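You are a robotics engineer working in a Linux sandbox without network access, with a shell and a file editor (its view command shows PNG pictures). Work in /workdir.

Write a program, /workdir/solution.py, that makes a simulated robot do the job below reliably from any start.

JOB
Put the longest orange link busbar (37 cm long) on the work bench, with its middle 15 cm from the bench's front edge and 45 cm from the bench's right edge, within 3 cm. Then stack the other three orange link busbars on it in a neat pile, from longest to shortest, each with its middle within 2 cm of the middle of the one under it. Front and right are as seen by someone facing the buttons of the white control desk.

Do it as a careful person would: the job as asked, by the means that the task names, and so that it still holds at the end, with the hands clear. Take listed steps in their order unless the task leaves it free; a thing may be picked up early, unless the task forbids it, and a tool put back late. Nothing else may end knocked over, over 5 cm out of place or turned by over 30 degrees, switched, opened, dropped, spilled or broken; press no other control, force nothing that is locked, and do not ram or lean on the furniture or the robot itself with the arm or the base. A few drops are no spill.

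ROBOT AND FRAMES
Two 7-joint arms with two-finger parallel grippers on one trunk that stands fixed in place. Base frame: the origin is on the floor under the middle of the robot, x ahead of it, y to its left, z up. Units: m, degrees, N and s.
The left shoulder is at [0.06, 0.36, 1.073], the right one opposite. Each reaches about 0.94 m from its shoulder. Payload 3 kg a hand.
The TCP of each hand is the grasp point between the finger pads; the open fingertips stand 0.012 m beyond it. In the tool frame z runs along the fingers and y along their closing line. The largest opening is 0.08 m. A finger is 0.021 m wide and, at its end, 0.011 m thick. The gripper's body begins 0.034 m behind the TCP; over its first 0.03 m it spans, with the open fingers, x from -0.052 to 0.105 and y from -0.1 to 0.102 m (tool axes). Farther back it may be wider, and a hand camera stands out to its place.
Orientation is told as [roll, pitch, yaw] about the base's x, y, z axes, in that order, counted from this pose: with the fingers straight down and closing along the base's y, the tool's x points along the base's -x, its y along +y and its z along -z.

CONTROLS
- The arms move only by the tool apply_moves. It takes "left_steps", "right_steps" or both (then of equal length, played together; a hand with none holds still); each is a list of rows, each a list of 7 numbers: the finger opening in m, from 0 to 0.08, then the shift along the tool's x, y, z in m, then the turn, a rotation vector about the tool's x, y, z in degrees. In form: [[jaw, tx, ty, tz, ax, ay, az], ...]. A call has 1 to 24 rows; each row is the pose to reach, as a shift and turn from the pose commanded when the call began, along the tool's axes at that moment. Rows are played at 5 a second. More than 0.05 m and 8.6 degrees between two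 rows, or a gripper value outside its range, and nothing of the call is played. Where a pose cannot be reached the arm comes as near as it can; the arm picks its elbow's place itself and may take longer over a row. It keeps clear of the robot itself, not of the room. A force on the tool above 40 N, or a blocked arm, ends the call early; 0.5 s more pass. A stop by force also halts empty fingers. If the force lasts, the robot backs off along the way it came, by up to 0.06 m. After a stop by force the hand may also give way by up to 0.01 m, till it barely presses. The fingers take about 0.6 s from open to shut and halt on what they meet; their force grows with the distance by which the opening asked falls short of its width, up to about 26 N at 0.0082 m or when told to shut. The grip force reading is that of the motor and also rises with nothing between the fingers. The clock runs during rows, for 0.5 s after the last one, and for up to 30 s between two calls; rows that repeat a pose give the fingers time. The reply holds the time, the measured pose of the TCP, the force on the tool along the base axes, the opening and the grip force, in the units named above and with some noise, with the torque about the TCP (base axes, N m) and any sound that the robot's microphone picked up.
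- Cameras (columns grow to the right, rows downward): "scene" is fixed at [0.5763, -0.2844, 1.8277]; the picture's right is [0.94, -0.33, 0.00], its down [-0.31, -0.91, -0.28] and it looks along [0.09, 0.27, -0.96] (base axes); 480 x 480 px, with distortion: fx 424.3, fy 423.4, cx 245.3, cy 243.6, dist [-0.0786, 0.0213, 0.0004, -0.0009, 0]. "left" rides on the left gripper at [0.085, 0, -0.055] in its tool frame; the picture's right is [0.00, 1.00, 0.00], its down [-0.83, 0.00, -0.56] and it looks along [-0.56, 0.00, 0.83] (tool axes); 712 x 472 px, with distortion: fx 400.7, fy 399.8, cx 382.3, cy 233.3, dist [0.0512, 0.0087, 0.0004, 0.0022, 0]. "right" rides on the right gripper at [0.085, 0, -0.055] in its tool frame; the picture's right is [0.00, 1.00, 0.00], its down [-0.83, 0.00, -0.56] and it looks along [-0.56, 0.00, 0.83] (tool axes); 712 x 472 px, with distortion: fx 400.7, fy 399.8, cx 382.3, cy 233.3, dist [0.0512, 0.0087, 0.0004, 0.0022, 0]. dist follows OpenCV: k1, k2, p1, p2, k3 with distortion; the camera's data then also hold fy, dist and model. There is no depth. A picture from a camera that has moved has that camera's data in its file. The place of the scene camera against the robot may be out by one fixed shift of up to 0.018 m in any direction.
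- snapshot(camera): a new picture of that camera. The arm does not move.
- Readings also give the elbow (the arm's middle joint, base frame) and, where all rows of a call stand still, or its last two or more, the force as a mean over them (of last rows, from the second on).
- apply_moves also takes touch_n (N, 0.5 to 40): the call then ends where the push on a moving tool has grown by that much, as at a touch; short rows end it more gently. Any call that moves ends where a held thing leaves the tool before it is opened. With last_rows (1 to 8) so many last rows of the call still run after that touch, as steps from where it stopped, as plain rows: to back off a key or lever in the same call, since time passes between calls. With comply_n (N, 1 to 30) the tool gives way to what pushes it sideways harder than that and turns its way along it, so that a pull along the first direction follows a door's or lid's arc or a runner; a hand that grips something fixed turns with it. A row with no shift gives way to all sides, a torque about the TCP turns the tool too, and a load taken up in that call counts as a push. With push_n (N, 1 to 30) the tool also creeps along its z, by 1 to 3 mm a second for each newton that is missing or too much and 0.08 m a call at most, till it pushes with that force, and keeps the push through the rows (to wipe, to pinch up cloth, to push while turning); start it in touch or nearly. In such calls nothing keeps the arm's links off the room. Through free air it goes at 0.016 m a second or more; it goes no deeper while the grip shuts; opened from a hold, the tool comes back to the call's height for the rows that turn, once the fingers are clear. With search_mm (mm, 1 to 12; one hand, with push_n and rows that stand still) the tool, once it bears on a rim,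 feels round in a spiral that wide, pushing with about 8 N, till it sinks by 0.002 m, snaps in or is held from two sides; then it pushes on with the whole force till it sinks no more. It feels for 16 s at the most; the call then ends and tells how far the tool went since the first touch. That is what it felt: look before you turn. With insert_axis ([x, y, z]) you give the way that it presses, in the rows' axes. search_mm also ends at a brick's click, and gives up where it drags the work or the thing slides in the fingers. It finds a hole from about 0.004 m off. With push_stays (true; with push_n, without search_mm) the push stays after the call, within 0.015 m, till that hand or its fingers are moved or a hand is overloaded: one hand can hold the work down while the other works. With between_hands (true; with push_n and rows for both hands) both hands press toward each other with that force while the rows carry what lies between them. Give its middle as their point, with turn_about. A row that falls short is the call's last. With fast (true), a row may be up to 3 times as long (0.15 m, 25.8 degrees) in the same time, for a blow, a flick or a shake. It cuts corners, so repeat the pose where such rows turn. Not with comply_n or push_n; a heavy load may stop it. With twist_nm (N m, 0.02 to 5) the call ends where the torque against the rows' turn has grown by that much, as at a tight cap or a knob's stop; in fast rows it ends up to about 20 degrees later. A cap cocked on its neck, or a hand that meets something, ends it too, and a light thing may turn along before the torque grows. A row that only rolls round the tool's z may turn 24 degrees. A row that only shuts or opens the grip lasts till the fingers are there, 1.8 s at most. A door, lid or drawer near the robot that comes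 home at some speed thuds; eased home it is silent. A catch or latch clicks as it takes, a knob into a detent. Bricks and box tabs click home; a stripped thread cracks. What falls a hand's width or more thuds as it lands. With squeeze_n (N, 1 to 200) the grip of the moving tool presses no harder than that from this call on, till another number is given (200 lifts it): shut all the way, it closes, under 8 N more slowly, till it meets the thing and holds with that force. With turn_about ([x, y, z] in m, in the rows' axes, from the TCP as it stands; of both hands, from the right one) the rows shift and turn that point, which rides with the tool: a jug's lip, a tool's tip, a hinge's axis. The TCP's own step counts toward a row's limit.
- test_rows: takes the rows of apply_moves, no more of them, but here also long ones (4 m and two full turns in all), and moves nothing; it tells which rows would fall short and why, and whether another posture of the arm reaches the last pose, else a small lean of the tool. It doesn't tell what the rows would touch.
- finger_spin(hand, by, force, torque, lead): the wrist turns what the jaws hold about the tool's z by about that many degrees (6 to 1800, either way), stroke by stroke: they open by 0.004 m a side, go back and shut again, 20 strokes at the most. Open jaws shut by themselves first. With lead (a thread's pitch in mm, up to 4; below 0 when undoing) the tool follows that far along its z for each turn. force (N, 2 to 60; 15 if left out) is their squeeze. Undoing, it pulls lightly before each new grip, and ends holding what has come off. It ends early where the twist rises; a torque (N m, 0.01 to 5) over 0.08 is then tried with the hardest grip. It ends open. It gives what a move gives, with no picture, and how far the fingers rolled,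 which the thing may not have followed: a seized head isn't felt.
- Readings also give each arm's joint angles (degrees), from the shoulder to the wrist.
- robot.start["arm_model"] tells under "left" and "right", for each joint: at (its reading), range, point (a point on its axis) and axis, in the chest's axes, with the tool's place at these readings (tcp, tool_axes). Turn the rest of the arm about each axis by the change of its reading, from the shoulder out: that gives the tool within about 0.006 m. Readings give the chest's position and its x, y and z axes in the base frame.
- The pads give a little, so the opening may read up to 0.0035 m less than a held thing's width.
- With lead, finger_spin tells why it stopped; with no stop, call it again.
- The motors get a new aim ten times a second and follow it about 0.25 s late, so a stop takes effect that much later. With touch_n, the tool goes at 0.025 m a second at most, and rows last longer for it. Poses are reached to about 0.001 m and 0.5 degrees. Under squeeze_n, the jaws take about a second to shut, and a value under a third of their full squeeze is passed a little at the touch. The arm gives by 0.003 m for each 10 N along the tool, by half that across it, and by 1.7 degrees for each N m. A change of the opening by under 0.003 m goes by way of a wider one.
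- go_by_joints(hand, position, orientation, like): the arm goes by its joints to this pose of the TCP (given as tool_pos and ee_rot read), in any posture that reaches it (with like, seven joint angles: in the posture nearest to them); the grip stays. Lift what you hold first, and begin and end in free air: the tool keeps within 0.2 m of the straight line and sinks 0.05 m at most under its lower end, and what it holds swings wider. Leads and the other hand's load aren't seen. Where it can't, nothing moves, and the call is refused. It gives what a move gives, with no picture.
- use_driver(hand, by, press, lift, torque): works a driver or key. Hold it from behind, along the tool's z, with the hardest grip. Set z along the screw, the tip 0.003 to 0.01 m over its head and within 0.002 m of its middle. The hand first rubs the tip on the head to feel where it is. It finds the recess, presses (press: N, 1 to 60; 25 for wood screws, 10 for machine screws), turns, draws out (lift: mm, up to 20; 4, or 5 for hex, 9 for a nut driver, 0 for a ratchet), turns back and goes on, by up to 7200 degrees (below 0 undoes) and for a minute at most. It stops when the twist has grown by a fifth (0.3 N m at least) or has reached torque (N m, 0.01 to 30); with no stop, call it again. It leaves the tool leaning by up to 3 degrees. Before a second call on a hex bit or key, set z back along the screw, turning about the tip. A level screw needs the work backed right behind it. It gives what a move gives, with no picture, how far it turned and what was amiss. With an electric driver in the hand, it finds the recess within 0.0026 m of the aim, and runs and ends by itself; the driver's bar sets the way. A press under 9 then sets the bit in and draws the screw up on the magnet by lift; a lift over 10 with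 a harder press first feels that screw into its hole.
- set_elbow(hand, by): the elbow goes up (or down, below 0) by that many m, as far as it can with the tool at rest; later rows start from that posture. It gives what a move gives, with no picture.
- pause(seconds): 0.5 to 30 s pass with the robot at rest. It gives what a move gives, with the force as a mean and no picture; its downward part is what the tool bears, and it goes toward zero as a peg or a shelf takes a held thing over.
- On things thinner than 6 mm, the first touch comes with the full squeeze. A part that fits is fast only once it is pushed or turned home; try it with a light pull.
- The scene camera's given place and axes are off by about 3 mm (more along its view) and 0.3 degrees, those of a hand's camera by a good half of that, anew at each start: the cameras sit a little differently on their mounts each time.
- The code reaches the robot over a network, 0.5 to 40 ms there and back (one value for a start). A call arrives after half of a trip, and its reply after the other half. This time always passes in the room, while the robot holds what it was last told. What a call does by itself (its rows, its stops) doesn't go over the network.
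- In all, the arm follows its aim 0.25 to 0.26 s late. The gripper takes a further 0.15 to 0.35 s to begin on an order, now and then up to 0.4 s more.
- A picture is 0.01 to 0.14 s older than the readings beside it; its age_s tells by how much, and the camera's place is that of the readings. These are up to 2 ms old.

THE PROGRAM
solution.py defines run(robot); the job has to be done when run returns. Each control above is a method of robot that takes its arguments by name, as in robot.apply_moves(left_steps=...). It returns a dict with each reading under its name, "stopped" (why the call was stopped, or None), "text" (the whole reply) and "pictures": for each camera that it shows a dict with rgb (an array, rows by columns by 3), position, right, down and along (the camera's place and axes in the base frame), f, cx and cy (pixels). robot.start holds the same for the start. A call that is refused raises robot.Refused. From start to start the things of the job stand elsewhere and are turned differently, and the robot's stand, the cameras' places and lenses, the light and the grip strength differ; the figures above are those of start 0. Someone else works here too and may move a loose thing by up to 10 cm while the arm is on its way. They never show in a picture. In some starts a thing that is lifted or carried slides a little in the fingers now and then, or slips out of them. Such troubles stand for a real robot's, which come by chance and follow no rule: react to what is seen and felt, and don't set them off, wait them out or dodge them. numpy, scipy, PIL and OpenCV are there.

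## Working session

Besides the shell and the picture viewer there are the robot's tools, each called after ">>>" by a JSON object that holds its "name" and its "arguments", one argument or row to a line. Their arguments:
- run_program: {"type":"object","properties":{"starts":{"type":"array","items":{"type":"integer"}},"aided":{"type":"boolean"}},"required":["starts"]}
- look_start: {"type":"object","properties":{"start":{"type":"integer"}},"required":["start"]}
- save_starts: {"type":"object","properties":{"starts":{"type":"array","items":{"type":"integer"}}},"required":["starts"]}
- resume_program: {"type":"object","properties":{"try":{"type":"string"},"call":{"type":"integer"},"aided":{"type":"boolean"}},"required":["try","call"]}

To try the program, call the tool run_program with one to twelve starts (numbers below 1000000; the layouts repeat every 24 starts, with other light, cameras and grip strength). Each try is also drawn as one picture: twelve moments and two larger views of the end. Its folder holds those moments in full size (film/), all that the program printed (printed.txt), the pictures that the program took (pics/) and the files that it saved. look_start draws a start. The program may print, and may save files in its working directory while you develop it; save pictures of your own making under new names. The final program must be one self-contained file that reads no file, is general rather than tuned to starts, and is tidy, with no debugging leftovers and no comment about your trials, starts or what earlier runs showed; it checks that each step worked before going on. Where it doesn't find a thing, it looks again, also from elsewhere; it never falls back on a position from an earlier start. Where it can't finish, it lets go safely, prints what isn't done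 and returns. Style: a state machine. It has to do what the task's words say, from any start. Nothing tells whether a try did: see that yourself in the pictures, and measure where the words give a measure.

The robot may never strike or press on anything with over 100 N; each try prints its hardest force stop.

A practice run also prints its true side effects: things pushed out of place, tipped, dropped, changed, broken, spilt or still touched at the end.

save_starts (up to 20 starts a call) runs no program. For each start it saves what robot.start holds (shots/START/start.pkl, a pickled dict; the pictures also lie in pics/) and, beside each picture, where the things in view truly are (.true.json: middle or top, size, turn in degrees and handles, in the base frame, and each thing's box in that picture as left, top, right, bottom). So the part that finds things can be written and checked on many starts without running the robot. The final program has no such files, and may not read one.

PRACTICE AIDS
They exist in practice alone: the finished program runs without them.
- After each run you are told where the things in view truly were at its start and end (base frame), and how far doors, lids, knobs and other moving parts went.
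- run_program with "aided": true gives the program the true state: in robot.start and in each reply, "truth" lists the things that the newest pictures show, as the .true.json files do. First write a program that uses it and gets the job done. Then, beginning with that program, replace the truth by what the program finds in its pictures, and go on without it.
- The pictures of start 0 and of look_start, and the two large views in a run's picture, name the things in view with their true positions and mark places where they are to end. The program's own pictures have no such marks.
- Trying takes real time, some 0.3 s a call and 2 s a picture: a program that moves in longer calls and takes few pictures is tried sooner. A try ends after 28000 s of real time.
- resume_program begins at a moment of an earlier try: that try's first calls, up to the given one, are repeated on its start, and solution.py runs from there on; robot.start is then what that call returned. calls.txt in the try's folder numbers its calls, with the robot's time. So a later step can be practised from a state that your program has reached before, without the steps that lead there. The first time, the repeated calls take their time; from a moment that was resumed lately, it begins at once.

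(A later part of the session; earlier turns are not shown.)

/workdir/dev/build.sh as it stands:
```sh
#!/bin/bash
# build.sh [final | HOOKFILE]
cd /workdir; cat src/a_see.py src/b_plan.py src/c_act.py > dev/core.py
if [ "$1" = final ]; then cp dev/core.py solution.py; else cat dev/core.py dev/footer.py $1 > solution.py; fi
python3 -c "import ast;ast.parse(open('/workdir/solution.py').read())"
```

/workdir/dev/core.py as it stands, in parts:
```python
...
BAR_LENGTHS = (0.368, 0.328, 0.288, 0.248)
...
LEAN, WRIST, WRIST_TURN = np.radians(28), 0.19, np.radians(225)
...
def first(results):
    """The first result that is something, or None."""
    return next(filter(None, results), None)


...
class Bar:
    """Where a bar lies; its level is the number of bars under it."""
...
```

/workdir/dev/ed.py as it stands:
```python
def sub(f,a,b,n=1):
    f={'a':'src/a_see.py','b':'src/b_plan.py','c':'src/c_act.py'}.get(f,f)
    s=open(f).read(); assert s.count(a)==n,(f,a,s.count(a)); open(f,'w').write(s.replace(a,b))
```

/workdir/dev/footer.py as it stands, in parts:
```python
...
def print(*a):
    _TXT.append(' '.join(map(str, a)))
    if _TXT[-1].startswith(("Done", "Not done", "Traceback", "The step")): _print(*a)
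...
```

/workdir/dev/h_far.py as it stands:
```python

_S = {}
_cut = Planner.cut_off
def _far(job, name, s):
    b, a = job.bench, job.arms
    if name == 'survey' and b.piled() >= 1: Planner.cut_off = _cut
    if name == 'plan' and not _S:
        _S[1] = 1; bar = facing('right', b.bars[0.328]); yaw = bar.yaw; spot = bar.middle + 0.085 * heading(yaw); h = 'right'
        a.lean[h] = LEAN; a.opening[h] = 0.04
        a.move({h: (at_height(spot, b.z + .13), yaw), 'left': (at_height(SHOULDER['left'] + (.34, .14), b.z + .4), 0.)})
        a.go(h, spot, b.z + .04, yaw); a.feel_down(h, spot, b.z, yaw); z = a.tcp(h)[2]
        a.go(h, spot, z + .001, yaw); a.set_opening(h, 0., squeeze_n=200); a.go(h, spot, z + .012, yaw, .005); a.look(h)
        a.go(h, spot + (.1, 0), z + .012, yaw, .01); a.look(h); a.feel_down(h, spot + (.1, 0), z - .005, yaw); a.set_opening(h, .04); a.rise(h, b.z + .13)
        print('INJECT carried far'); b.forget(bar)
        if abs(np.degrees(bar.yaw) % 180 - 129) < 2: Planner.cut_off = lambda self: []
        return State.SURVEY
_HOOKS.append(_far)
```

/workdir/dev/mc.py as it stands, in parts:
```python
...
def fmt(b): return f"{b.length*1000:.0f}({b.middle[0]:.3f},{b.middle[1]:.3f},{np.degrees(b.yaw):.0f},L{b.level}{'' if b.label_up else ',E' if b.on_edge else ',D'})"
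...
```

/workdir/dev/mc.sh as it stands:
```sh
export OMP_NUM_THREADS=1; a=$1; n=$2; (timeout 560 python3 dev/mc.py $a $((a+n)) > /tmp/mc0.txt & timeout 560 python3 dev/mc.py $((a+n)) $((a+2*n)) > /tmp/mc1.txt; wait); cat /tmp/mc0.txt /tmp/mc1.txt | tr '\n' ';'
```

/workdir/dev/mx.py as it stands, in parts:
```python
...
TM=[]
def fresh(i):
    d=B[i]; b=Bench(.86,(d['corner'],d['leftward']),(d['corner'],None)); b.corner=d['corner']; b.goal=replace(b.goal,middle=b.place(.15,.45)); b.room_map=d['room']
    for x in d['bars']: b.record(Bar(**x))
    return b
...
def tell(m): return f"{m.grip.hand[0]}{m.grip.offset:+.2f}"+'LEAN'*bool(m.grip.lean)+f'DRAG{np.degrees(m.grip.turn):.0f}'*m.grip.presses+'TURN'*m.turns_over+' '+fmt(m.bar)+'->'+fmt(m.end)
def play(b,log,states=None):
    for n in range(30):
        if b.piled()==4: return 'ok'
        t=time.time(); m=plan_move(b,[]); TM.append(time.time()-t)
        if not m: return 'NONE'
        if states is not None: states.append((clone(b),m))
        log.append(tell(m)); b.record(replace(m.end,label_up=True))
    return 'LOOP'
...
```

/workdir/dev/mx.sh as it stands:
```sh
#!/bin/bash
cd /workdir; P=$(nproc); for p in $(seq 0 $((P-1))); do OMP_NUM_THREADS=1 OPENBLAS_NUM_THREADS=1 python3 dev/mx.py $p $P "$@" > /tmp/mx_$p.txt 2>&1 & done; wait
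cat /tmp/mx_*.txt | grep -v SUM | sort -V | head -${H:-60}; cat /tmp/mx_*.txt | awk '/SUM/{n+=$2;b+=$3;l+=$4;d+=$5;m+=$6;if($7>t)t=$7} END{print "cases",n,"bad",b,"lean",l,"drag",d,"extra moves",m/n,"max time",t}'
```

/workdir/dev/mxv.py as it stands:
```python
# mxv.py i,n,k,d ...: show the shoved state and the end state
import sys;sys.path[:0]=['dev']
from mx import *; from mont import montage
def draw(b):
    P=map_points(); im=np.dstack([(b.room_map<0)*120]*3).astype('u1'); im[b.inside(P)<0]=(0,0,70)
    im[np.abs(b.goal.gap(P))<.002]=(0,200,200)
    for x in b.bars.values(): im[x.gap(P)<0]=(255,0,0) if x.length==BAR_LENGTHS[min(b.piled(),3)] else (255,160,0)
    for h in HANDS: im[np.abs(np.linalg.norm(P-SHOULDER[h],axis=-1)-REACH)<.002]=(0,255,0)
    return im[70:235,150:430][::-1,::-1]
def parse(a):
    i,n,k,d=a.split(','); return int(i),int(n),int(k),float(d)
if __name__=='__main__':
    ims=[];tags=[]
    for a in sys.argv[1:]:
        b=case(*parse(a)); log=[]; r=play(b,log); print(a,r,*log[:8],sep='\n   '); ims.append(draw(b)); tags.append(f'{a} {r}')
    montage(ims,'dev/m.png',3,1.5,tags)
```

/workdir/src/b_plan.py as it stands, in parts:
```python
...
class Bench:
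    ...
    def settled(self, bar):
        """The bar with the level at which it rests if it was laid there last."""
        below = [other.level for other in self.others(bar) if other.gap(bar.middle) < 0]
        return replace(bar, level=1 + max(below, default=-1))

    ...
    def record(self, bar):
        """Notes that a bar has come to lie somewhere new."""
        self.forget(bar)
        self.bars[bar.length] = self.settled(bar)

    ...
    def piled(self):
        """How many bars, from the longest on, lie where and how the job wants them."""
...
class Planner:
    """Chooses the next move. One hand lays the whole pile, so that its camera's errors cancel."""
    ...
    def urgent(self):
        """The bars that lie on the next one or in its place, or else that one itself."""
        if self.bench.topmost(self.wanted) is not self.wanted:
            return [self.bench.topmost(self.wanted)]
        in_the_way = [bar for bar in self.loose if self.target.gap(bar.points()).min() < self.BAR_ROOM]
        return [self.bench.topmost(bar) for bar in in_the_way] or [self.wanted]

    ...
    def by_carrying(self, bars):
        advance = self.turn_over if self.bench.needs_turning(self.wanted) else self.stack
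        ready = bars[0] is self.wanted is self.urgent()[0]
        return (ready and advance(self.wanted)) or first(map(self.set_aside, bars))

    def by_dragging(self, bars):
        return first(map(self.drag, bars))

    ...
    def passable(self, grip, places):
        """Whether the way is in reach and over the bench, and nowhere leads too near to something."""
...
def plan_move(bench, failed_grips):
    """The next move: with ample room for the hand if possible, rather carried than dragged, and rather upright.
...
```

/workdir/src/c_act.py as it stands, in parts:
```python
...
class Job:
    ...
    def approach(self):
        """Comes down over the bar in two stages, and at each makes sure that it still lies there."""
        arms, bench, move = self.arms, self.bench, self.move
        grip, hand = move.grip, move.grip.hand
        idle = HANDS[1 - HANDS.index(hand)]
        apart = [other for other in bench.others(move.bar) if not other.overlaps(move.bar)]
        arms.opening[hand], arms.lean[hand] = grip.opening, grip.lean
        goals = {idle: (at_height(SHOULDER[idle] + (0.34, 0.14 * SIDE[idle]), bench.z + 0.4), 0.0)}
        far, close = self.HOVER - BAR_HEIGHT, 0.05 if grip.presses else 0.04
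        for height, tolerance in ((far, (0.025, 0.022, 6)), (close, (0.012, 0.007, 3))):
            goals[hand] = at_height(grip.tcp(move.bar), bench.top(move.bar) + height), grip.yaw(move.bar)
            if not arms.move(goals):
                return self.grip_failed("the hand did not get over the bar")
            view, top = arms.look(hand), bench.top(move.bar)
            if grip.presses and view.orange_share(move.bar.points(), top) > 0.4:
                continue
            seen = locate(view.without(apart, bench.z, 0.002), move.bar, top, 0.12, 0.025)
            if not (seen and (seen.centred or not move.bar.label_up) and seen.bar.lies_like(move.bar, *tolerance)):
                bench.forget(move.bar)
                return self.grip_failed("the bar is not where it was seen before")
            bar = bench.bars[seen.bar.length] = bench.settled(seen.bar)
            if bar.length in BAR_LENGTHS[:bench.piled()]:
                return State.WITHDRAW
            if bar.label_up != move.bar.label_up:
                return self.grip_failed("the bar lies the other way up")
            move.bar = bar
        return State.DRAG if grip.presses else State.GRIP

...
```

>>> {"name": "run_program", "arguments": {
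  "starts": [7,19,0],
  "aided": true
}}

```text
start 7: the program ran to its end; ended at 441 s after 227 calls; force stops 0; side effects: none; picture: runs/026_start7/film.png
truly, at the start (base frame, m): link busbar middle [0.65, -0.2, 0.864], turned -90.0 degrees; bench front strip top [0.745, 0.59, 0.86], turned -90.0 degrees; link busbar middle [0.86, -0.163, 0.864], turned 155.0 degrees; link busbar middle [0.68, 0.2, 0.864], turned -90.0 degrees; link busbar middle [0.78, 0.2, 0.864], turned -90.0 degrees; main switch middle [0.915, 0.266, 0.927], turned to 90.0 degrees (shut 0.0, open 90.0); mode switch middle [0.915, 0.331, 0.927], turned to 0.0 degrees (shut 0.0, open 90.0); vacuum switch middle [0.915, 0.396, 0.927], turned to 0.0 degrees (shut 0.0, open 90.0); swing across button middle [0.915, 0.455, 0.923], slid to -0.0 (shut 0.0, open 0.004); lower button middle [0.915, 0.51, 0.923], slid to -0.0 (shut 0.0, open 0.004)
truly, at the end (base frame, m): link busbar middle [0.755, -0.167, 0.864], turned -90.0 degrees; bench front strip top [0.745, 0.59, 0.86], turned -90.0 degrees; link busbar middle [0.756, -0.168, 0.872], turned 90.0 degrees; link busbar middle [0.756, -0.167, 0.88], turned -90.0 degrees; link busbar middle [0.756, -0.166, 0.888], turned -89.0 degrees
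truly, parts that move: main switch turns from 0 (shut) to 90 (open) degrees: 90 at the start, 90 to 90 on the way, 90 at the end; mode switch turns from 0 (shut) to 90 (open) degrees: 0 at the start, 0 to 0 on the way, 0 at the end; vacuum switch turns from 0 (shut) to 90 (open) degrees: 0 at the start, 0 to 0 on the way, 0 at the end; swing across button slides from 0 (shut) to 4 (open) mm: -0 at the start, -0 to -0 on the way, -0 at the end; lower button slides from 0 (shut) to 4 (open) mm: -0 at the start, -0 to -0 on the way, -0 at the end; scanner button slides from 0 (shut) to 3 (open) mm: -0 at the start, -0 to -0 on the way, -0 at the end; teal pack release button turns from 0 (shut) to 8 (open) degrees: -0 at the start, -0 to -0 on the way, -0 at the end; degreaser bottle trigger turns from 0 (shut) to 20 (open) degrees: -0 at the start, -0 to -0 on the way, -0 at the end
Done: the four busbars are piled at the spot, from longest to shortest.

start 19: the program ran to its end; ended at 367 s after 207 calls; force stops 0; side effects: none; picture: runs/026_start19/film.png
truly, at the start (base frame, m): link busbar middle [0.645, -0.174, 0.864], turned -90.0 degrees; bench front strip top [0.745, 0.59, 0.86], turned -90.0 degrees; link busbar middle [0.841, -0.139, 0.864], turned -51.0 degrees; link busbar middle [0.68, 0.267, 0.864], turned 78.0 degrees; link busbar middle [0.79, 0.173, 0.864], turned -88.0 degrees; main switch middle [0.915, 0.266, 0.927], turned to 90.0 degrees (shut 0.0, open 90.0); mode switch middle [0.915, 0.331, 0.927], turned to 0.0 degrees (shut 0.0, open 90.0); vacuum switch middle [0.915, 0.396, 0.927], turned to 0.0 degrees (shut 0.0, open 90.0)
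truly, at the end (base frame, m): link busbar middle [0.755, -0.164, 0.864], turned -90.0 degrees; bench front strip top [0.745, 0.59, 0.86], turned -90.0 degrees; link busbar middle [0.755, -0.166, 0.872], turned -90.0 degrees; link busbar middle [0.755, -0.167, 0.88], turned 90.0 degrees; link busbar middle [0.757, -0.166, 0.888], turned -89.0 degrees
truly, parts that move: main switch turns from 0 (shut) to 90 (open) degrees: 90 at the start, 90 to 90 on the way, 90 at the end; mode switch turns from 0 (shut) to 90 (open) degrees: 0 at the start, 0 to 0 on the way, 0 at the end; vacuum switch turns from 0 (shut) to 90 (open) degrees: 0 at the start, 0 to 0 on the way, 0 at the end; scanner button slides from 0 (shut) to 3 (open) mm: -0 at the start, -0 to -0 on the way, -0 at the end; teal pack release button turns from 0 (shut) to 8 (open) degrees: -0 at the start, -0 to -0 on the way, -0 at the end; emergency stop button slides from 0 (shut) to 8 (open) mm: 0 at the start, 0 to 0 on the way, 0 at the end; swing across button slides from 0 (shut) to 4 (open) mm: -0 at the start, -0 to -0 on the way, -0 at the end; reset button slides from 0 (shut) to 4 (open) mm: -0 at the start, -0 to -0 on the way, -0 at the end
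Done: the four busbars are piled at the spot, from longest to shortest.

start 0: the program ran to its end; ended at 388 s after 207 calls; force stops 0; side effects: none; picture: runs/026_start0/film.png
truly, at the start (base frame, m): link busbar middle [0.655, -0.248, 0.864], turned -90.0 degrees; bench front strip top [0.745, 0.59, 0.86], turned -90.0 degrees; link busbar middle [0.837, -0.149, 0.864], turned -47.0 degrees; link busbar middle [0.68, 0.2, 0.864], turned -90.0 degrees; link busbar middle [0.792, 0.216, 0.864], turned 90.0 degrees; main switch middle [0.915, 0.266, 0.927], turned to 90.0 degrees (shut 0.0, open 90.0); mode switch middle [0.915, 0.331, 0.927], turned to 0.0 degrees (shut 0.0, open 90.0); vacuum switch middle [0.915, 0.396, 0.927], turned to 0.0 degrees (shut 0.0, open 90.0); swing across button middle [0.915, 0.455, 0.923], slid to -0.0 (shut 0.0, open 0.004); lower button middle [0.915, 0.51, 0.923], slid to -0.0 (shut 0.0, open 0.004); knurled nut middle [0.96, 0.075, 0.901], turned -90.0 degrees; reset button middle [0.997, 0.4, 0.923], slid to -0.0 (shut 0.0, open 0.004)
truly, at the end (base frame, m): link busbar middle [0.759, -0.162, 0.864], turned -90.0 degrees; bench front strip top [0.745, 0.59, 0.86], turned -90.0 degrees; link busbar middle [0.759, -0.161, 0.872], turned -90.0 degrees; link busbar middle [0.759, -0.163, 0.88], turned -90.0 degrees; link busbar middle [0.759, -0.163, 0.888], turned 91.0 degrees
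truly, parts that move: main switch turns from 0 (shut) to 90 (open) degrees: 90 at the start, 90 to 90 on the way, 90 at the end; mode switch turns from 0 (shut) to 90 (open) degrees: 0 at the start, 0 to 0 on the way, 0 at the end; vacuum switch turns from 0 (shut) to 90 (open) degrees: 0 at the start, 0 to 0 on the way, 0 at the end; swing across button slides from 0 (shut) to 4 (open) mm: -0 at the start, -0 to -0 on the way, -0 at the end; lower button slides from 0 (shut) to 4 (open) mm: -0 at the start, -0 to -0 on the way, -0 at the end; reset button slides from 0 (shut) to 4 (open) mm: -0 at the start, -0 to -0 on the way, -0 at the end; scanner button slides from 0 (shut) to 3 (open) mm: -0 at the start, -0 to -0 on the way, -0 at the end; teal pack release button turns from 0 (shut) to 8 (open) degrees: -0 at the start, -0 to -0 on the way, -0 at the end
Done: the four busbars are piled at the spot, from longest to shortest.
```

```bash
cd /workdir; python3 dev/drags.py 026_start7 026_start19 026_start0; for s in 7 19 0; do echo == $s; grep "INJECT\|MOVE\|No grip\|slipped" runs/026_start$s/log.txt | sed -E "s/0\.(368|328|288|248):/\1:/g; s/0\.([0-9]{3})[0-9]?/.\1/g; s/ -> .* => / > /; s/^ *MOVE //" | awk '/288:/{exit} {print}' | cut -c1-100; done; grep -B16 "INJECT" runs/026_start7/log.txt | grep "snap\|right" | tail -9 | cut -c1-150 | sed -E 's/\(0.368[^)]*\), //; s/\(0.288.*//'
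```

```text
== 026_start7
0.328 plan yaw-176 lean28 w0.003 want(-0.090,-0.007) tcp(-0.090,-0.006) bar(-0.084,-0.004,+1) z 23t 23 24 23 23
0.328 plan yaw66 lean0 w0.060 want(-0.008,-0.018) tcp(-0.006,-0.015) bar(-0.006,-0.010,+4) z 21 20t 20 20
0.328 plan yaw70 lean0 w0.060 want(-0.017,-0.047) tcp(-0.017,-0.048) bar(-0.015,-0.036,+7) z 21 20t 20 20 20
0.328 plan yaw18 lean0 w0.004 want(-0.019,-0.006) tcp(-0.020,-0.004) bar(-0.021,-0.005,+0) z 20 20t 20 20
== 026_start19
0.328 plan yaw-170 lean28 w0.005 want(-0.079,-0.014) tcp(-0.080,-0.015) bar(-0.073,-0.013,+0) z 24 24t 24 23 23 23
== 026_start0
0.328 plan yaw-168 lean28 w0.004 want(-0.059,-0.012) tcp(-0.060,-0.012) bar(-0.054,-0.011,+1) z 24t 24 23 24
0.328 plan yaw14 lean0 w0.005 want(-0.019,-0.005) tcp(-0.019,-0.005) bar(-0.017,-0.003,+3) z 20 20t 20 20
0.248 plan yaw-0 lean-0 w0.059 want(-0.020,+0.000) tcp(-0.020,-0.000) bar(-0.020,+0.000,+1) z 20 20t 20 20
== 7
right 0.05 0.04   328:(.858,-.163,154.8,L0) > 328:(.816,-.204,90.3,L0)
INJECT carried far
right 0.07 .004 DRAGLEAN30  328:(.960,-.165,154.6,L0) > 328:(.870,-.172,154.6,L0)
right 0.07 0.06 DRAG-90  328:(.872,-.167,156.2,L0) > 328:(.864,-.186,156.2,L0)
right 0.06 0.06 DRAG-90  328:(.867,-.177,159.5,L0) > 328:(.849,-.224,159.5,L0)
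right 0.03 .004 DRAG-150  328:(.855,-.215,167.4,L0) > 328:(.836,-.221,167.4,L0)
right 0.01 0.04   328:(.835,-.220,167.1,L0) > 328:(.816,-.164,90.3,L0)
right 0.0 0.04   368:(.650,-.200,89.7,L0) > 368:(.756,-.164,90.3,L0)
The bar slipped out of the fingers.
right 0.0 0.04   368:(.689,-.187,90.0,L0) > 368:(.756,-.164,90.3,L0)
right 0.0 0.04   328:(.816,-.164,90.4,L0) > 328:(.755,-.164,90.3,L1)
== 19
right 0.07 0.04   328:(.838,-.141,129.4,L0) > 328:(.815,-.223,90.2,L0)
INJECT carried far
left 0.0 0.04   248:(.785,.172,-88.1,L0) > 248:(.753,.196,-89.8,L0)
right 0.0 .004 DRAGLEAN60  328:(.897,-.144,130.1,L0) > 328:(.818,-.158,130.1,L0)
right 0.03 0.04   328:(.826,-.156,130.2,L0) > 328:(.814,-.183,90.2,L0)
right 0.0 0.04   368:(.643,-.176,89.9,L0) > 368:(.754,-.163,90.2,L0)
right 0.0 0.04   328:(.814,-.183,90.1,L0) > 328:(.754,-.163,90.2,L1)
== 0
right 0.05 0.04   328:(.837,-.147,132.8,L0) > 328:(.818,-.219,90.2,L0)
INJECT carried far
right 0.01 .004 DRAGLEAN60  328:(.911,-.149,131.7,L0) > 328:(.853,-.161,131.7,L0)
right 0.09 .004 DRAG-120  328:(.858,-.161,133.4,L0) > 328:(.838,-.166,133.4,L0)
right 0.05 0.04   328:(.841,-.163,135.6,L0) > 328:(.818,-.219,90.2,L0)
right 0.0 0.04   368:(.655,-.246,89.9,L0) > 368:(.758,-.159,90.2,L0)
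right 0.0 0.04   328:(.818,-.218,89.9,L0) > 328:(.758,-.159,89.9,L1)
       39.5 right 2 [0.7822, -0.1264, 0.8766] [0.2, 27.7, 154.8] F [0.2, -0.3, -0.4] M [0.0, 0.03, -0.01] w 0.04 0.1 
       41.8 right 6 [0.7822, -0.1264, 0.8765] [0.2, 27.7, 154.8] F [-0.1, -0.2, 0.7] M [0.03, 0.07, -0.04] w 0.0217 21.1 
       43.2 right 4 [0.7803, -0.1275, 0.8875] [-0.3, 27.8, 154.7] F [0.5, -0.5, -1.3] M [0.09, 0.16, -0.03] w 0.0217 21.2 
      snap 6 right [(0.328, [0.858, -0.164, 0.875], 155.0, 0), 
       46.3 right 12 [0.881, -0.1269, 0.8875] [0.0, 28.4, 154.8] F [-0.2, -0.2, -2.2] M [0.08, 0.15, 0.0] w 0.0217 20.8 
      snap 7 right [(0.328, [0.959, -0.163, 0.876], 155.0, 1), 
       49.0 right 11 [0.8812, -0.127, 0.8764] [0.0, 28.1, 154.8] F [0.8, -0.2, -0.7] M [0.0, 0.04, 0.03] w 0.0217 20.5 stopped in row 10 (right hand):
       51.1 right 6 [0.8812, -0.127, 0.8764] [0.0, 28.1, 154.8] F [0.8, 0.2, 0.1] M [-0.02, -0.02, -0.01] w 0.0395 0.1 
       53.1 right 7 [0.8811, -0.1268, 0.9895] [0.1, 27.7, 154.9] F [-0.1, -0.3, -0.4] M [0.04, -0.04, -0.02] w 0.0395 0.1 
```

```bash
cd /workdir && python3 - <<'E'
import sys; sys.path.insert(0,'dev')
from ed import sub
sub('b', '''        """The places to pass: straight to the end, or else by way of one nearby."""
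''', '''        """The places to pass: straight to the end, or else by way of one nearby, where the bar is turned."""
''')
sub('b', '''        routes = [[end]] + [[replace(start, middle=start.middle + shift), end] for shift in shifts]
        return first(route for route in routes if self.passable(grip, [start, *route]))
''', '''        detours = [[replace(bar, middle=start.middle + shift) for bar in (start, end)] for shift in shifts]
        return first([*detour, end] for detour in [[], *detours] if self.passable(grip, [start, *detour, end]))
''')
E
dev/build.sh; cat > dev/t12.py <<'E'
import sys;sys.path[:0]=['dev']
from mx import *
for mid,yaw in (((.872,-.167),156.2),((.867,-.177),159.5),((.855,-.215),167.4),((.862,-.157),154.6)):
    b=fresh(7); b.record(Bar(.328,np.array(mid),np.radians(yaw))); t=time.time(); m=plan_move(b,[]); print(tell(m),[fmt(x) for x in m.route],round(time.time()-t,1))
b=fresh(0); b.record(Bar(.328,np.array((.858,-.161)),np.radians(133.4))); print(tell(plan_move(b,[])))
for i,mid,yaw in ((7,(.958,-.163),155),(0,(.937,-.15),133),(12,(.838,-.139),100)):
    b=fresh(i); b.record(Bar(.328,np.array(mid),np.radians(yaw))); b.record(b.goal); log=[]; print(play(b,log),*log[:5],sep='\n  ')
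print(max(TM))
E
python3 dev/t12.py
```

```text
r+0.07 328(0.872,-0.167,156,L0)->328(0.816,-0.226,90,L0) ['328(0.786,-0.150,156,L0)', '328(0.786,-0.150,90,L0)', '328(0.816,-0.226,90,L0)'] 0.2
r+0.06 328(0.867,-0.177,160,L0)->328(0.816,-0.226,90,L0) ['328(0.792,-0.148,160,L0)', '328(0.792,-0.148,90,L0)', '328(0.816,-0.226,90,L0)'] 0.2
r+0.03 328(0.855,-0.215,167,L0)->328(0.826,-0.225,90,L0) ['328(0.780,-0.152,167,L0)', '328(0.780,-0.152,90,L0)', '328(0.826,-0.225,90,L0)'] 0.3
r+0.06 328(0.862,-0.157,155,L0)->328(0.816,-0.226,90,L0) ['328(0.787,-0.163,155,L0)', '328(0.787,-0.163,90,L0)', '328(0.816,-0.226,90,L0)'] 0.2
r+0.09 328(0.858,-0.161,133,L0)->328(0.818,-0.259,90,L0)
ok
  r+0.00 368(0.756,-0.166,90,L0)->368(0.676,-0.186,90,L0)
  r+0.06LEANDRAG30 328(0.958,-0.163,155,L0)->328(0.898,-0.168,155,L0)
  r+0.10DRAG-90 328(0.898,-0.168,155,L0)->328(0.890,-0.186,155,L0)
  r+0.09 328(0.890,-0.186,155,L0)->328(0.817,-0.246,90,L0)
  r+0.00 368(0.676,-0.186,90,L0)->368(0.756,-0.166,90,L0)
ok
  r+0.00 368(0.758,-0.160,90,L0)->368(0.688,-0.200,90,L0)
  r+0.06LEANDRAG60 328(0.937,-0.150,133,L0)->328(0.859,-0.168,133,L0)
  r+0.09 328(0.859,-0.168,133,L0)->328(0.818,-0.259,90,L0)
  r+0.00 368(0.688,-0.200,90,L0)->368(0.758,-0.160,90,L0)
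  r+0.01 328(0.818,-0.259,90,L0)->328(0.758,-0.160,90,L1)
NONE
  l+0.01 248(0.779,0.199,-90,L0)->248(0.667,-0.083,-90,L0)
39.99018144607544
```

```bash
cd /workdir && python3 - <<'E'
import sys; sys.path.insert(0,'dev')
from ed import sub
sub('b', '''            least.by_carrying, least.by_dragging, little.by_making_room)
    cut_off = leaning.cut_off()
    rescue = cut_off and first(way(cut_off) for way in (*ways, little.by_unpiling))
    return rescue or first(way(little.urgent()) for way in ways)
''', '''            least.by_carrying, least.by_dragging)
    cut_off = leaning.cut_off()
    rescue = cut_off and first(way(cut_off) for way in (*ways, little.by_unpiling, little.by_making_room))
    return rescue or first(way(little.urgent()) for way in (*ways, little.by_making_room))
''')
E
dev/build.sh; python3 dev/t12.py | tail -8; (dev/mx.sh 0.1 0.06 > /tmp/mx_all.out 2>&1 &)
```

```text
  r+0.01 328(0.818,-0.259,90,L0)->328(0.758,-0.160,90,L1)
ok
  r+0.00 368(0.757,-0.163,90,L0)->368(0.677,-0.183,90,L0)
  r+0.00LEANDRAG90 328(0.838,-0.139,100,L0)->328(0.799,-0.146,100,L0)
  r+0.00 328(0.799,-0.146,100,L0)->328(0.817,-0.183,90,L0)
  r+0.00 368(0.677,-0.183,90,L0)->368(0.757,-0.163,90,L0)
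  r+0.00 328(0.817,-0.183,90,L0)->328(0.757,-0.163,90,L1)
10.130418300628662
```

```bash
sleep 560; cat /tmp/mx_all.out /tmp/mx_?.txt
```

```text
base 0 ok 8 1 drags
```

```bash
while [ ! -s /tmp/mx_all.out ]; do sleep 5; done; cat /tmp/mx_all.out
```

```text
Still running in the background as job /tmp/bash_jobs.1000/2f55253a67a7 (pid 6650).
```

```bash
cat /tmp/mx_all.out; cd /workdir; bash dev/mc.sh 5000 130
```

```text
NONE 11,0,1,0.1 328(0.939,-0.112,54,L0) after 1
base 0 ok 8 1 drags
base 23 ok 6 1 drags
cases 2657 bad 1 lean 85 drag 529 extra moves 0.227324 max time 8.6
max time 5.346833944320679 lean 0.038461538461538464 n 130 mean moves 8.923076923076923 with drags 0.24615384615384617;5199 ('ok', 18, 2);max time 6.0781989097595215 lean 0.08461538461538462 n 130 mean moves 9.607692307692307 with drags 0.34615384615384615;
```

```bash
cd /workdir && sed -n '/^class Planner/,/def fits/p;/^def plan_move/,/^def carrying/p' src/b_plan.py; awk 'length>120 {print FILENAME": "FNR": "length}' src/*.py; python3 - <<'E'
import ast,collections,re
s=open('/workdir/dev/core.py').read(); t=ast.parse(s)
names=[n.name for n in ast.walk(t) if isinstance(n,(ast.FunctionDef,ast.ClassDef))]+[x.id for n in ast.walk(t) if isinstance(n,ast.Assign) for y in n.targets for x in ast.walk(y) if isinstance(x,ast.Name)]
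print([n for n in set(names) if len(re.findall(r'\b'+n+r'\b',s))<2])
E
```

```text
class Planner:
    """Chooses the next move. One hand lays the whole pile, so that its camera's errors cancel."""

    CENTRED = 0.021   # a grip this near the middle carries a bar level
    BAR_ROOM = 0.037  # from a bar's outline to the middle line of the next, for a finger between them
    BESIDE = 0.06     # from here the carrying hand's camera sees the pile
    STUB = 0.028      # from the pinch to the bar's end when it is turned over

    def __init__(self, bench, failed_grips, hand_room, lean=0.0):
        self.bench = bench
        self.failed_grips = failed_grips
        self.hand_room = hand_room  # between the gripper's body and other things
        self.lean = lean  # of a hand that drags
        self.stacker = min(HANDS, key=lambda hand: np.linalg.norm(bench.goal.middle - SHOULDER[hand]))
        self.count = bench.piled()
        self.target = bench.target(self.count)
        self.wanted = bench.bars[self.target.length]
        self.loose = [bar for bar in bench.others(self.wanted) if bar.length not in BAR_LENGTHS[:self.count]]

    def urgent(self):
        """The bars that lie on the next one or in its place, or else that one itself."""
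        if self.bench.topmost(self.wanted) is not self.wanted:
            return [self.bench.topmost(self.wanted)]
        in_the_way = [bar for bar in self.loose if self.target.gap(bar.points()).min() < self.BAR_ROOM]
        return [self.bench.topmost(bar) for bar in in_the_way] or [self.wanted]

    def cut_off(self):
        """The bars that cannot be pinched and would best be dragged in by way of the pile's place."""
        bars = []
        for bar in [self.wanted, *self.loose]:
            alone = copy(self)
            alone.bench = copy(self.bench)
            alone.bench.bars = {bar.length: bar}
            move = not any(alone.best_pinch(bar, hand) for hand in HANDS) and alone.drag(bar)
            if move and self.bench.goal.gap(move.end.points()).min() < self.BAR_ROOM:
                bars.append(self.bench.topmost(bar))
        return bars

    def by_carrying(self, bars):
        advance = self.turn_over if self.bench.needs_turning(self.wanted) else self.stack
        ready = bars[0] is self.wanted is self.urgent()[0]
        return (ready and advance(self.wanted)) or first(map(self.set_aside, bars))

    def by_dragging(self, bars):
        return first(map(self.drag, bars))

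    def by_making_room(self, bars):
        """A move that takes another loose bar away from one that cannot be moved."""
        return self.clear_away([self.wanted, *self.loose], bars[0])

    def by_unpiling(self, bars):
        """A move that takes the pile's top bar away from one that cannot be moved."""
        return self.clear_away([self.bench.bars[length] for length in BAR_LENGTHS[:self.count]], bars[0])

    def clear_away(self, bars, stuck):
        near = [self.bench.topmost(bar) for bar in bars
                if bar is not stuck and stuck.gap(bar.points()).min() < 2.5 * self.BAR_ROOM]
        return first(self.set_aside(bar, away_from=stuck) for bar in near) or first(map(self.drag, near))

    def fits(self, grip, bar, middles, reach=REACH):
def plan_move(bench, failed_grips):
    """The next move: with ample room for the hand if possible, rather carried than dragged, and rather upright.

    The map counts a thing's shadow as part of it, so a little less than no room is still enough.
    """
    ample, little, least = (Planner(bench, failed_grips, hand_room) for hand_room in (0.012, 0.002, -0.008))
    leaning = Planner(bench, failed_grips, -0.008, LEAN)
    ways = (ample.by_carrying, little.by_carrying, little.by_dragging, leaning.by_dragging,
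            least.by_carrying, least.by_dragging)
    cut_off = leaning.cut_off()
    rescue = cut_off and first(way(cut_off) for way in (*ways, little.by_unpiling, little.by_making_room))
    return rescue or first(way(little.urgent()) for way in (*ways, little.by_making_room))


def carrying_height(bench, grip, start, end):
['finish', 'survey', 'withdraw', 'release', 'find_bench', 'set_down', 'check_pile', 'approach', 'plan']
```

```bash
cd /workdir && python3 - <<'E'
import sys; sys.path.insert(0,'dev')
from ed import sub
sub('c', '''            bar = bench.bars[seen.bar.length] = bench.settled(seen.bar)
            if bar.length in BAR_LENGTHS[:bench.piled()]:
''', '''            piled = bench.piled()
            bar = bench.bars[seen.bar.length] = bench.settled(seen.bar)
            if bench.piled() > piled:
''')
sub('b', '''    The map counts a thing's shadow as part of it, so a little less than no room is still enough.
''', '''    Bars that the pile would cut off come first. The map counts a thing's shadow as part of it,
    so a little less than no room is still enough.
''')
sub('b', '''    leaning = Planner(bench, failed_grips, -0.008, LEAN)
''', '''    leaning = Planner(bench, failed_grips, least.hand_room, LEAN)
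''')
sub('b', '''    def by_carrying(self, bars):
''', '''    def by_carrying(self, bars):
        """A move that turns or piles the next bar if it is free, or else sets one of these bars aside."""
''')
sub('b', '''    def by_dragging(self, bars):
''', '''    def by_dragging(self, bars):
        """A move that slides one of these bars to where it can be pinched."""
''')
sub('dev/h_far.py', "if abs(np.degrees(bar.yaw) % 180 - 129) < 2: Planner", "Planner")
E
dev/build.sh dev/h_far.py
```

```text
(no output)
```

>>> {"name": "run_program", "arguments": {
  "starts": [7],
  "aided": true
}}

```text
start 7: the program ran to its end; ended at 473 s after 258 calls; force stops 0; side effects: none; picture: runs/027_start7/film.png
truly, at the start (base frame, m): link busbar middle [0.65, -0.2, 0.864], turned -90.0 degrees; bench front strip top [0.745, 0.59, 0.86], turned -90.0 degrees; link busbar middle [0.86, -0.163, 0.864], turned 155.0 degrees; link busbar middle [0.68, 0.2, 0.864], turned -90.0 degrees; link busbar middle [0.78, 0.2, 0.864], turned -90.0 degrees; main switch middle [0.915, 0.266, 0.927], turned to 90.0 degrees (shut 0.0, open 90.0); mode switch middle [0.915, 0.331, 0.927], turned to 0.0 degrees (shut 0.0, open 90.0); vacuum switch middle [0.915, 0.396, 0.927], turned to 0.0 degrees (shut 0.0, open 90.0); swing across button middle [0.915, 0.455, 0.923], slid to -0.0 (shut 0.0, open 0.004); lower button middle [0.915, 0.51, 0.923], slid to -0.0 (shut 0.0, open 0.004)
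truly, at the end (base frame, m): link busbar middle [0.757, -0.167, 0.864], turned -90.0 degrees; bench front strip top [0.745, 0.59, 0.86], turned -90.0 degrees; link busbar middle [0.758, -0.168, 0.872], turned 90.0 degrees; link busbar middle [0.758, -0.169, 0.88], turned -89.0 degrees; link busbar middle [0.758, -0.169, 0.888], turned -89.0 degrees
truly, parts that move: main switch turns from 0 (shut) to 90 (open) degrees: 90 at the start, 90 to 90 on the way, 90 at the end; mode switch turns from 0 (shut) to 90 (open) degrees: 0 at the start, 0 to 0 on the way, 0 at the end; vacuum switch turns from 0 (shut) to 90 (open) degrees: 0 at the start, 0 to 0 on the way, 0 at the end; swing across button slides from 0 (shut) to 4 (open) mm: -0 at the start, -0 to -0 on the way, -0 at the end; lower button slides from 0 (shut) to 4 (open) mm: -0 at the start, -0 to -0 on the way, -0 at the end; scanner button slides from 0 (shut) to 3 (open) mm: -0 at the start, -0 to -0 on the way, -0 at the end; degreaser bottle trigger turns from 0 (shut) to 20 (open) degrees: -0 at the start, -0 to -0 on the way, -0 at the end; teal pack release button turns from 0 (shut) to 8 (open) degrees: -0 at the start, -0 to -0 on the way, -0 at the end
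Done: the four busbars are piled at the spot, from longest to shortest.
```

```bash
cd /workdir && python3 dev/drags.py 027_start7; grep "INJECT\|MOVE\|No grip\|slipped" runs/027_start7/log.txt | sed -E "s/0\.(368|328|288|248):/\1:/g; s/0\.([0-9]{3})[0-9]?/.\1/g; s/ -> .* => / > /; s/^ *MOVE //" | awk '/288:/{exit} {print}' | cut -c1-100
```

```text
== 027_start7
0.328 plan yaw155 lean28 w0.004 want(-0.054,+0.026) tcp(-0.054,+0.024) bar(-0.051,+0.025,+0) z 24t 24 24 23
right 0.05 0.04   328:(.858,-.162,154.7,L0) > 328:(.816,-.204,90.3,L0)
INJECT carried far
right 0.0 0.04   368:(.650,-.200,90.0,L0) > 368:(.756,-.165,90.3,L0)
The bar slipped out of the fingers.
right 0.0 0.04   368:(.649,-.200,90.1,L0) > 368:(.756,-.165,90.3,L0)
right 0.0 0.04   368:(.756,-.164,90.5,L0) > 368:(.686,-.185,90.5,L0)
The bar slipped out of the fingers.
right 0.1 .004 DRAGLEAN0  328:(.960,-.164,154.7,L0) > 328:(.906,-.139,154.7,L0)
right 0.13 0.04   328:(.906,-.138,155.2,L0) > 328:(.666,-.165,90.3,L0)
right 0.0 0.04   368:(.734,-.174,90.3,L0) > 368:(.756,-.165,90.3,L0)
right 0.0 0.04   328:(.666,-.159,89.8,L0) > 328:(.757,-.163,90.4,L1)
```

```bash
cd /workdir && dev/build.sh final && python3 -c "import solution" && cp solution.py dev/sol_028.py && awk 'length>120' solution.py | wc -l
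```

```text
0
```

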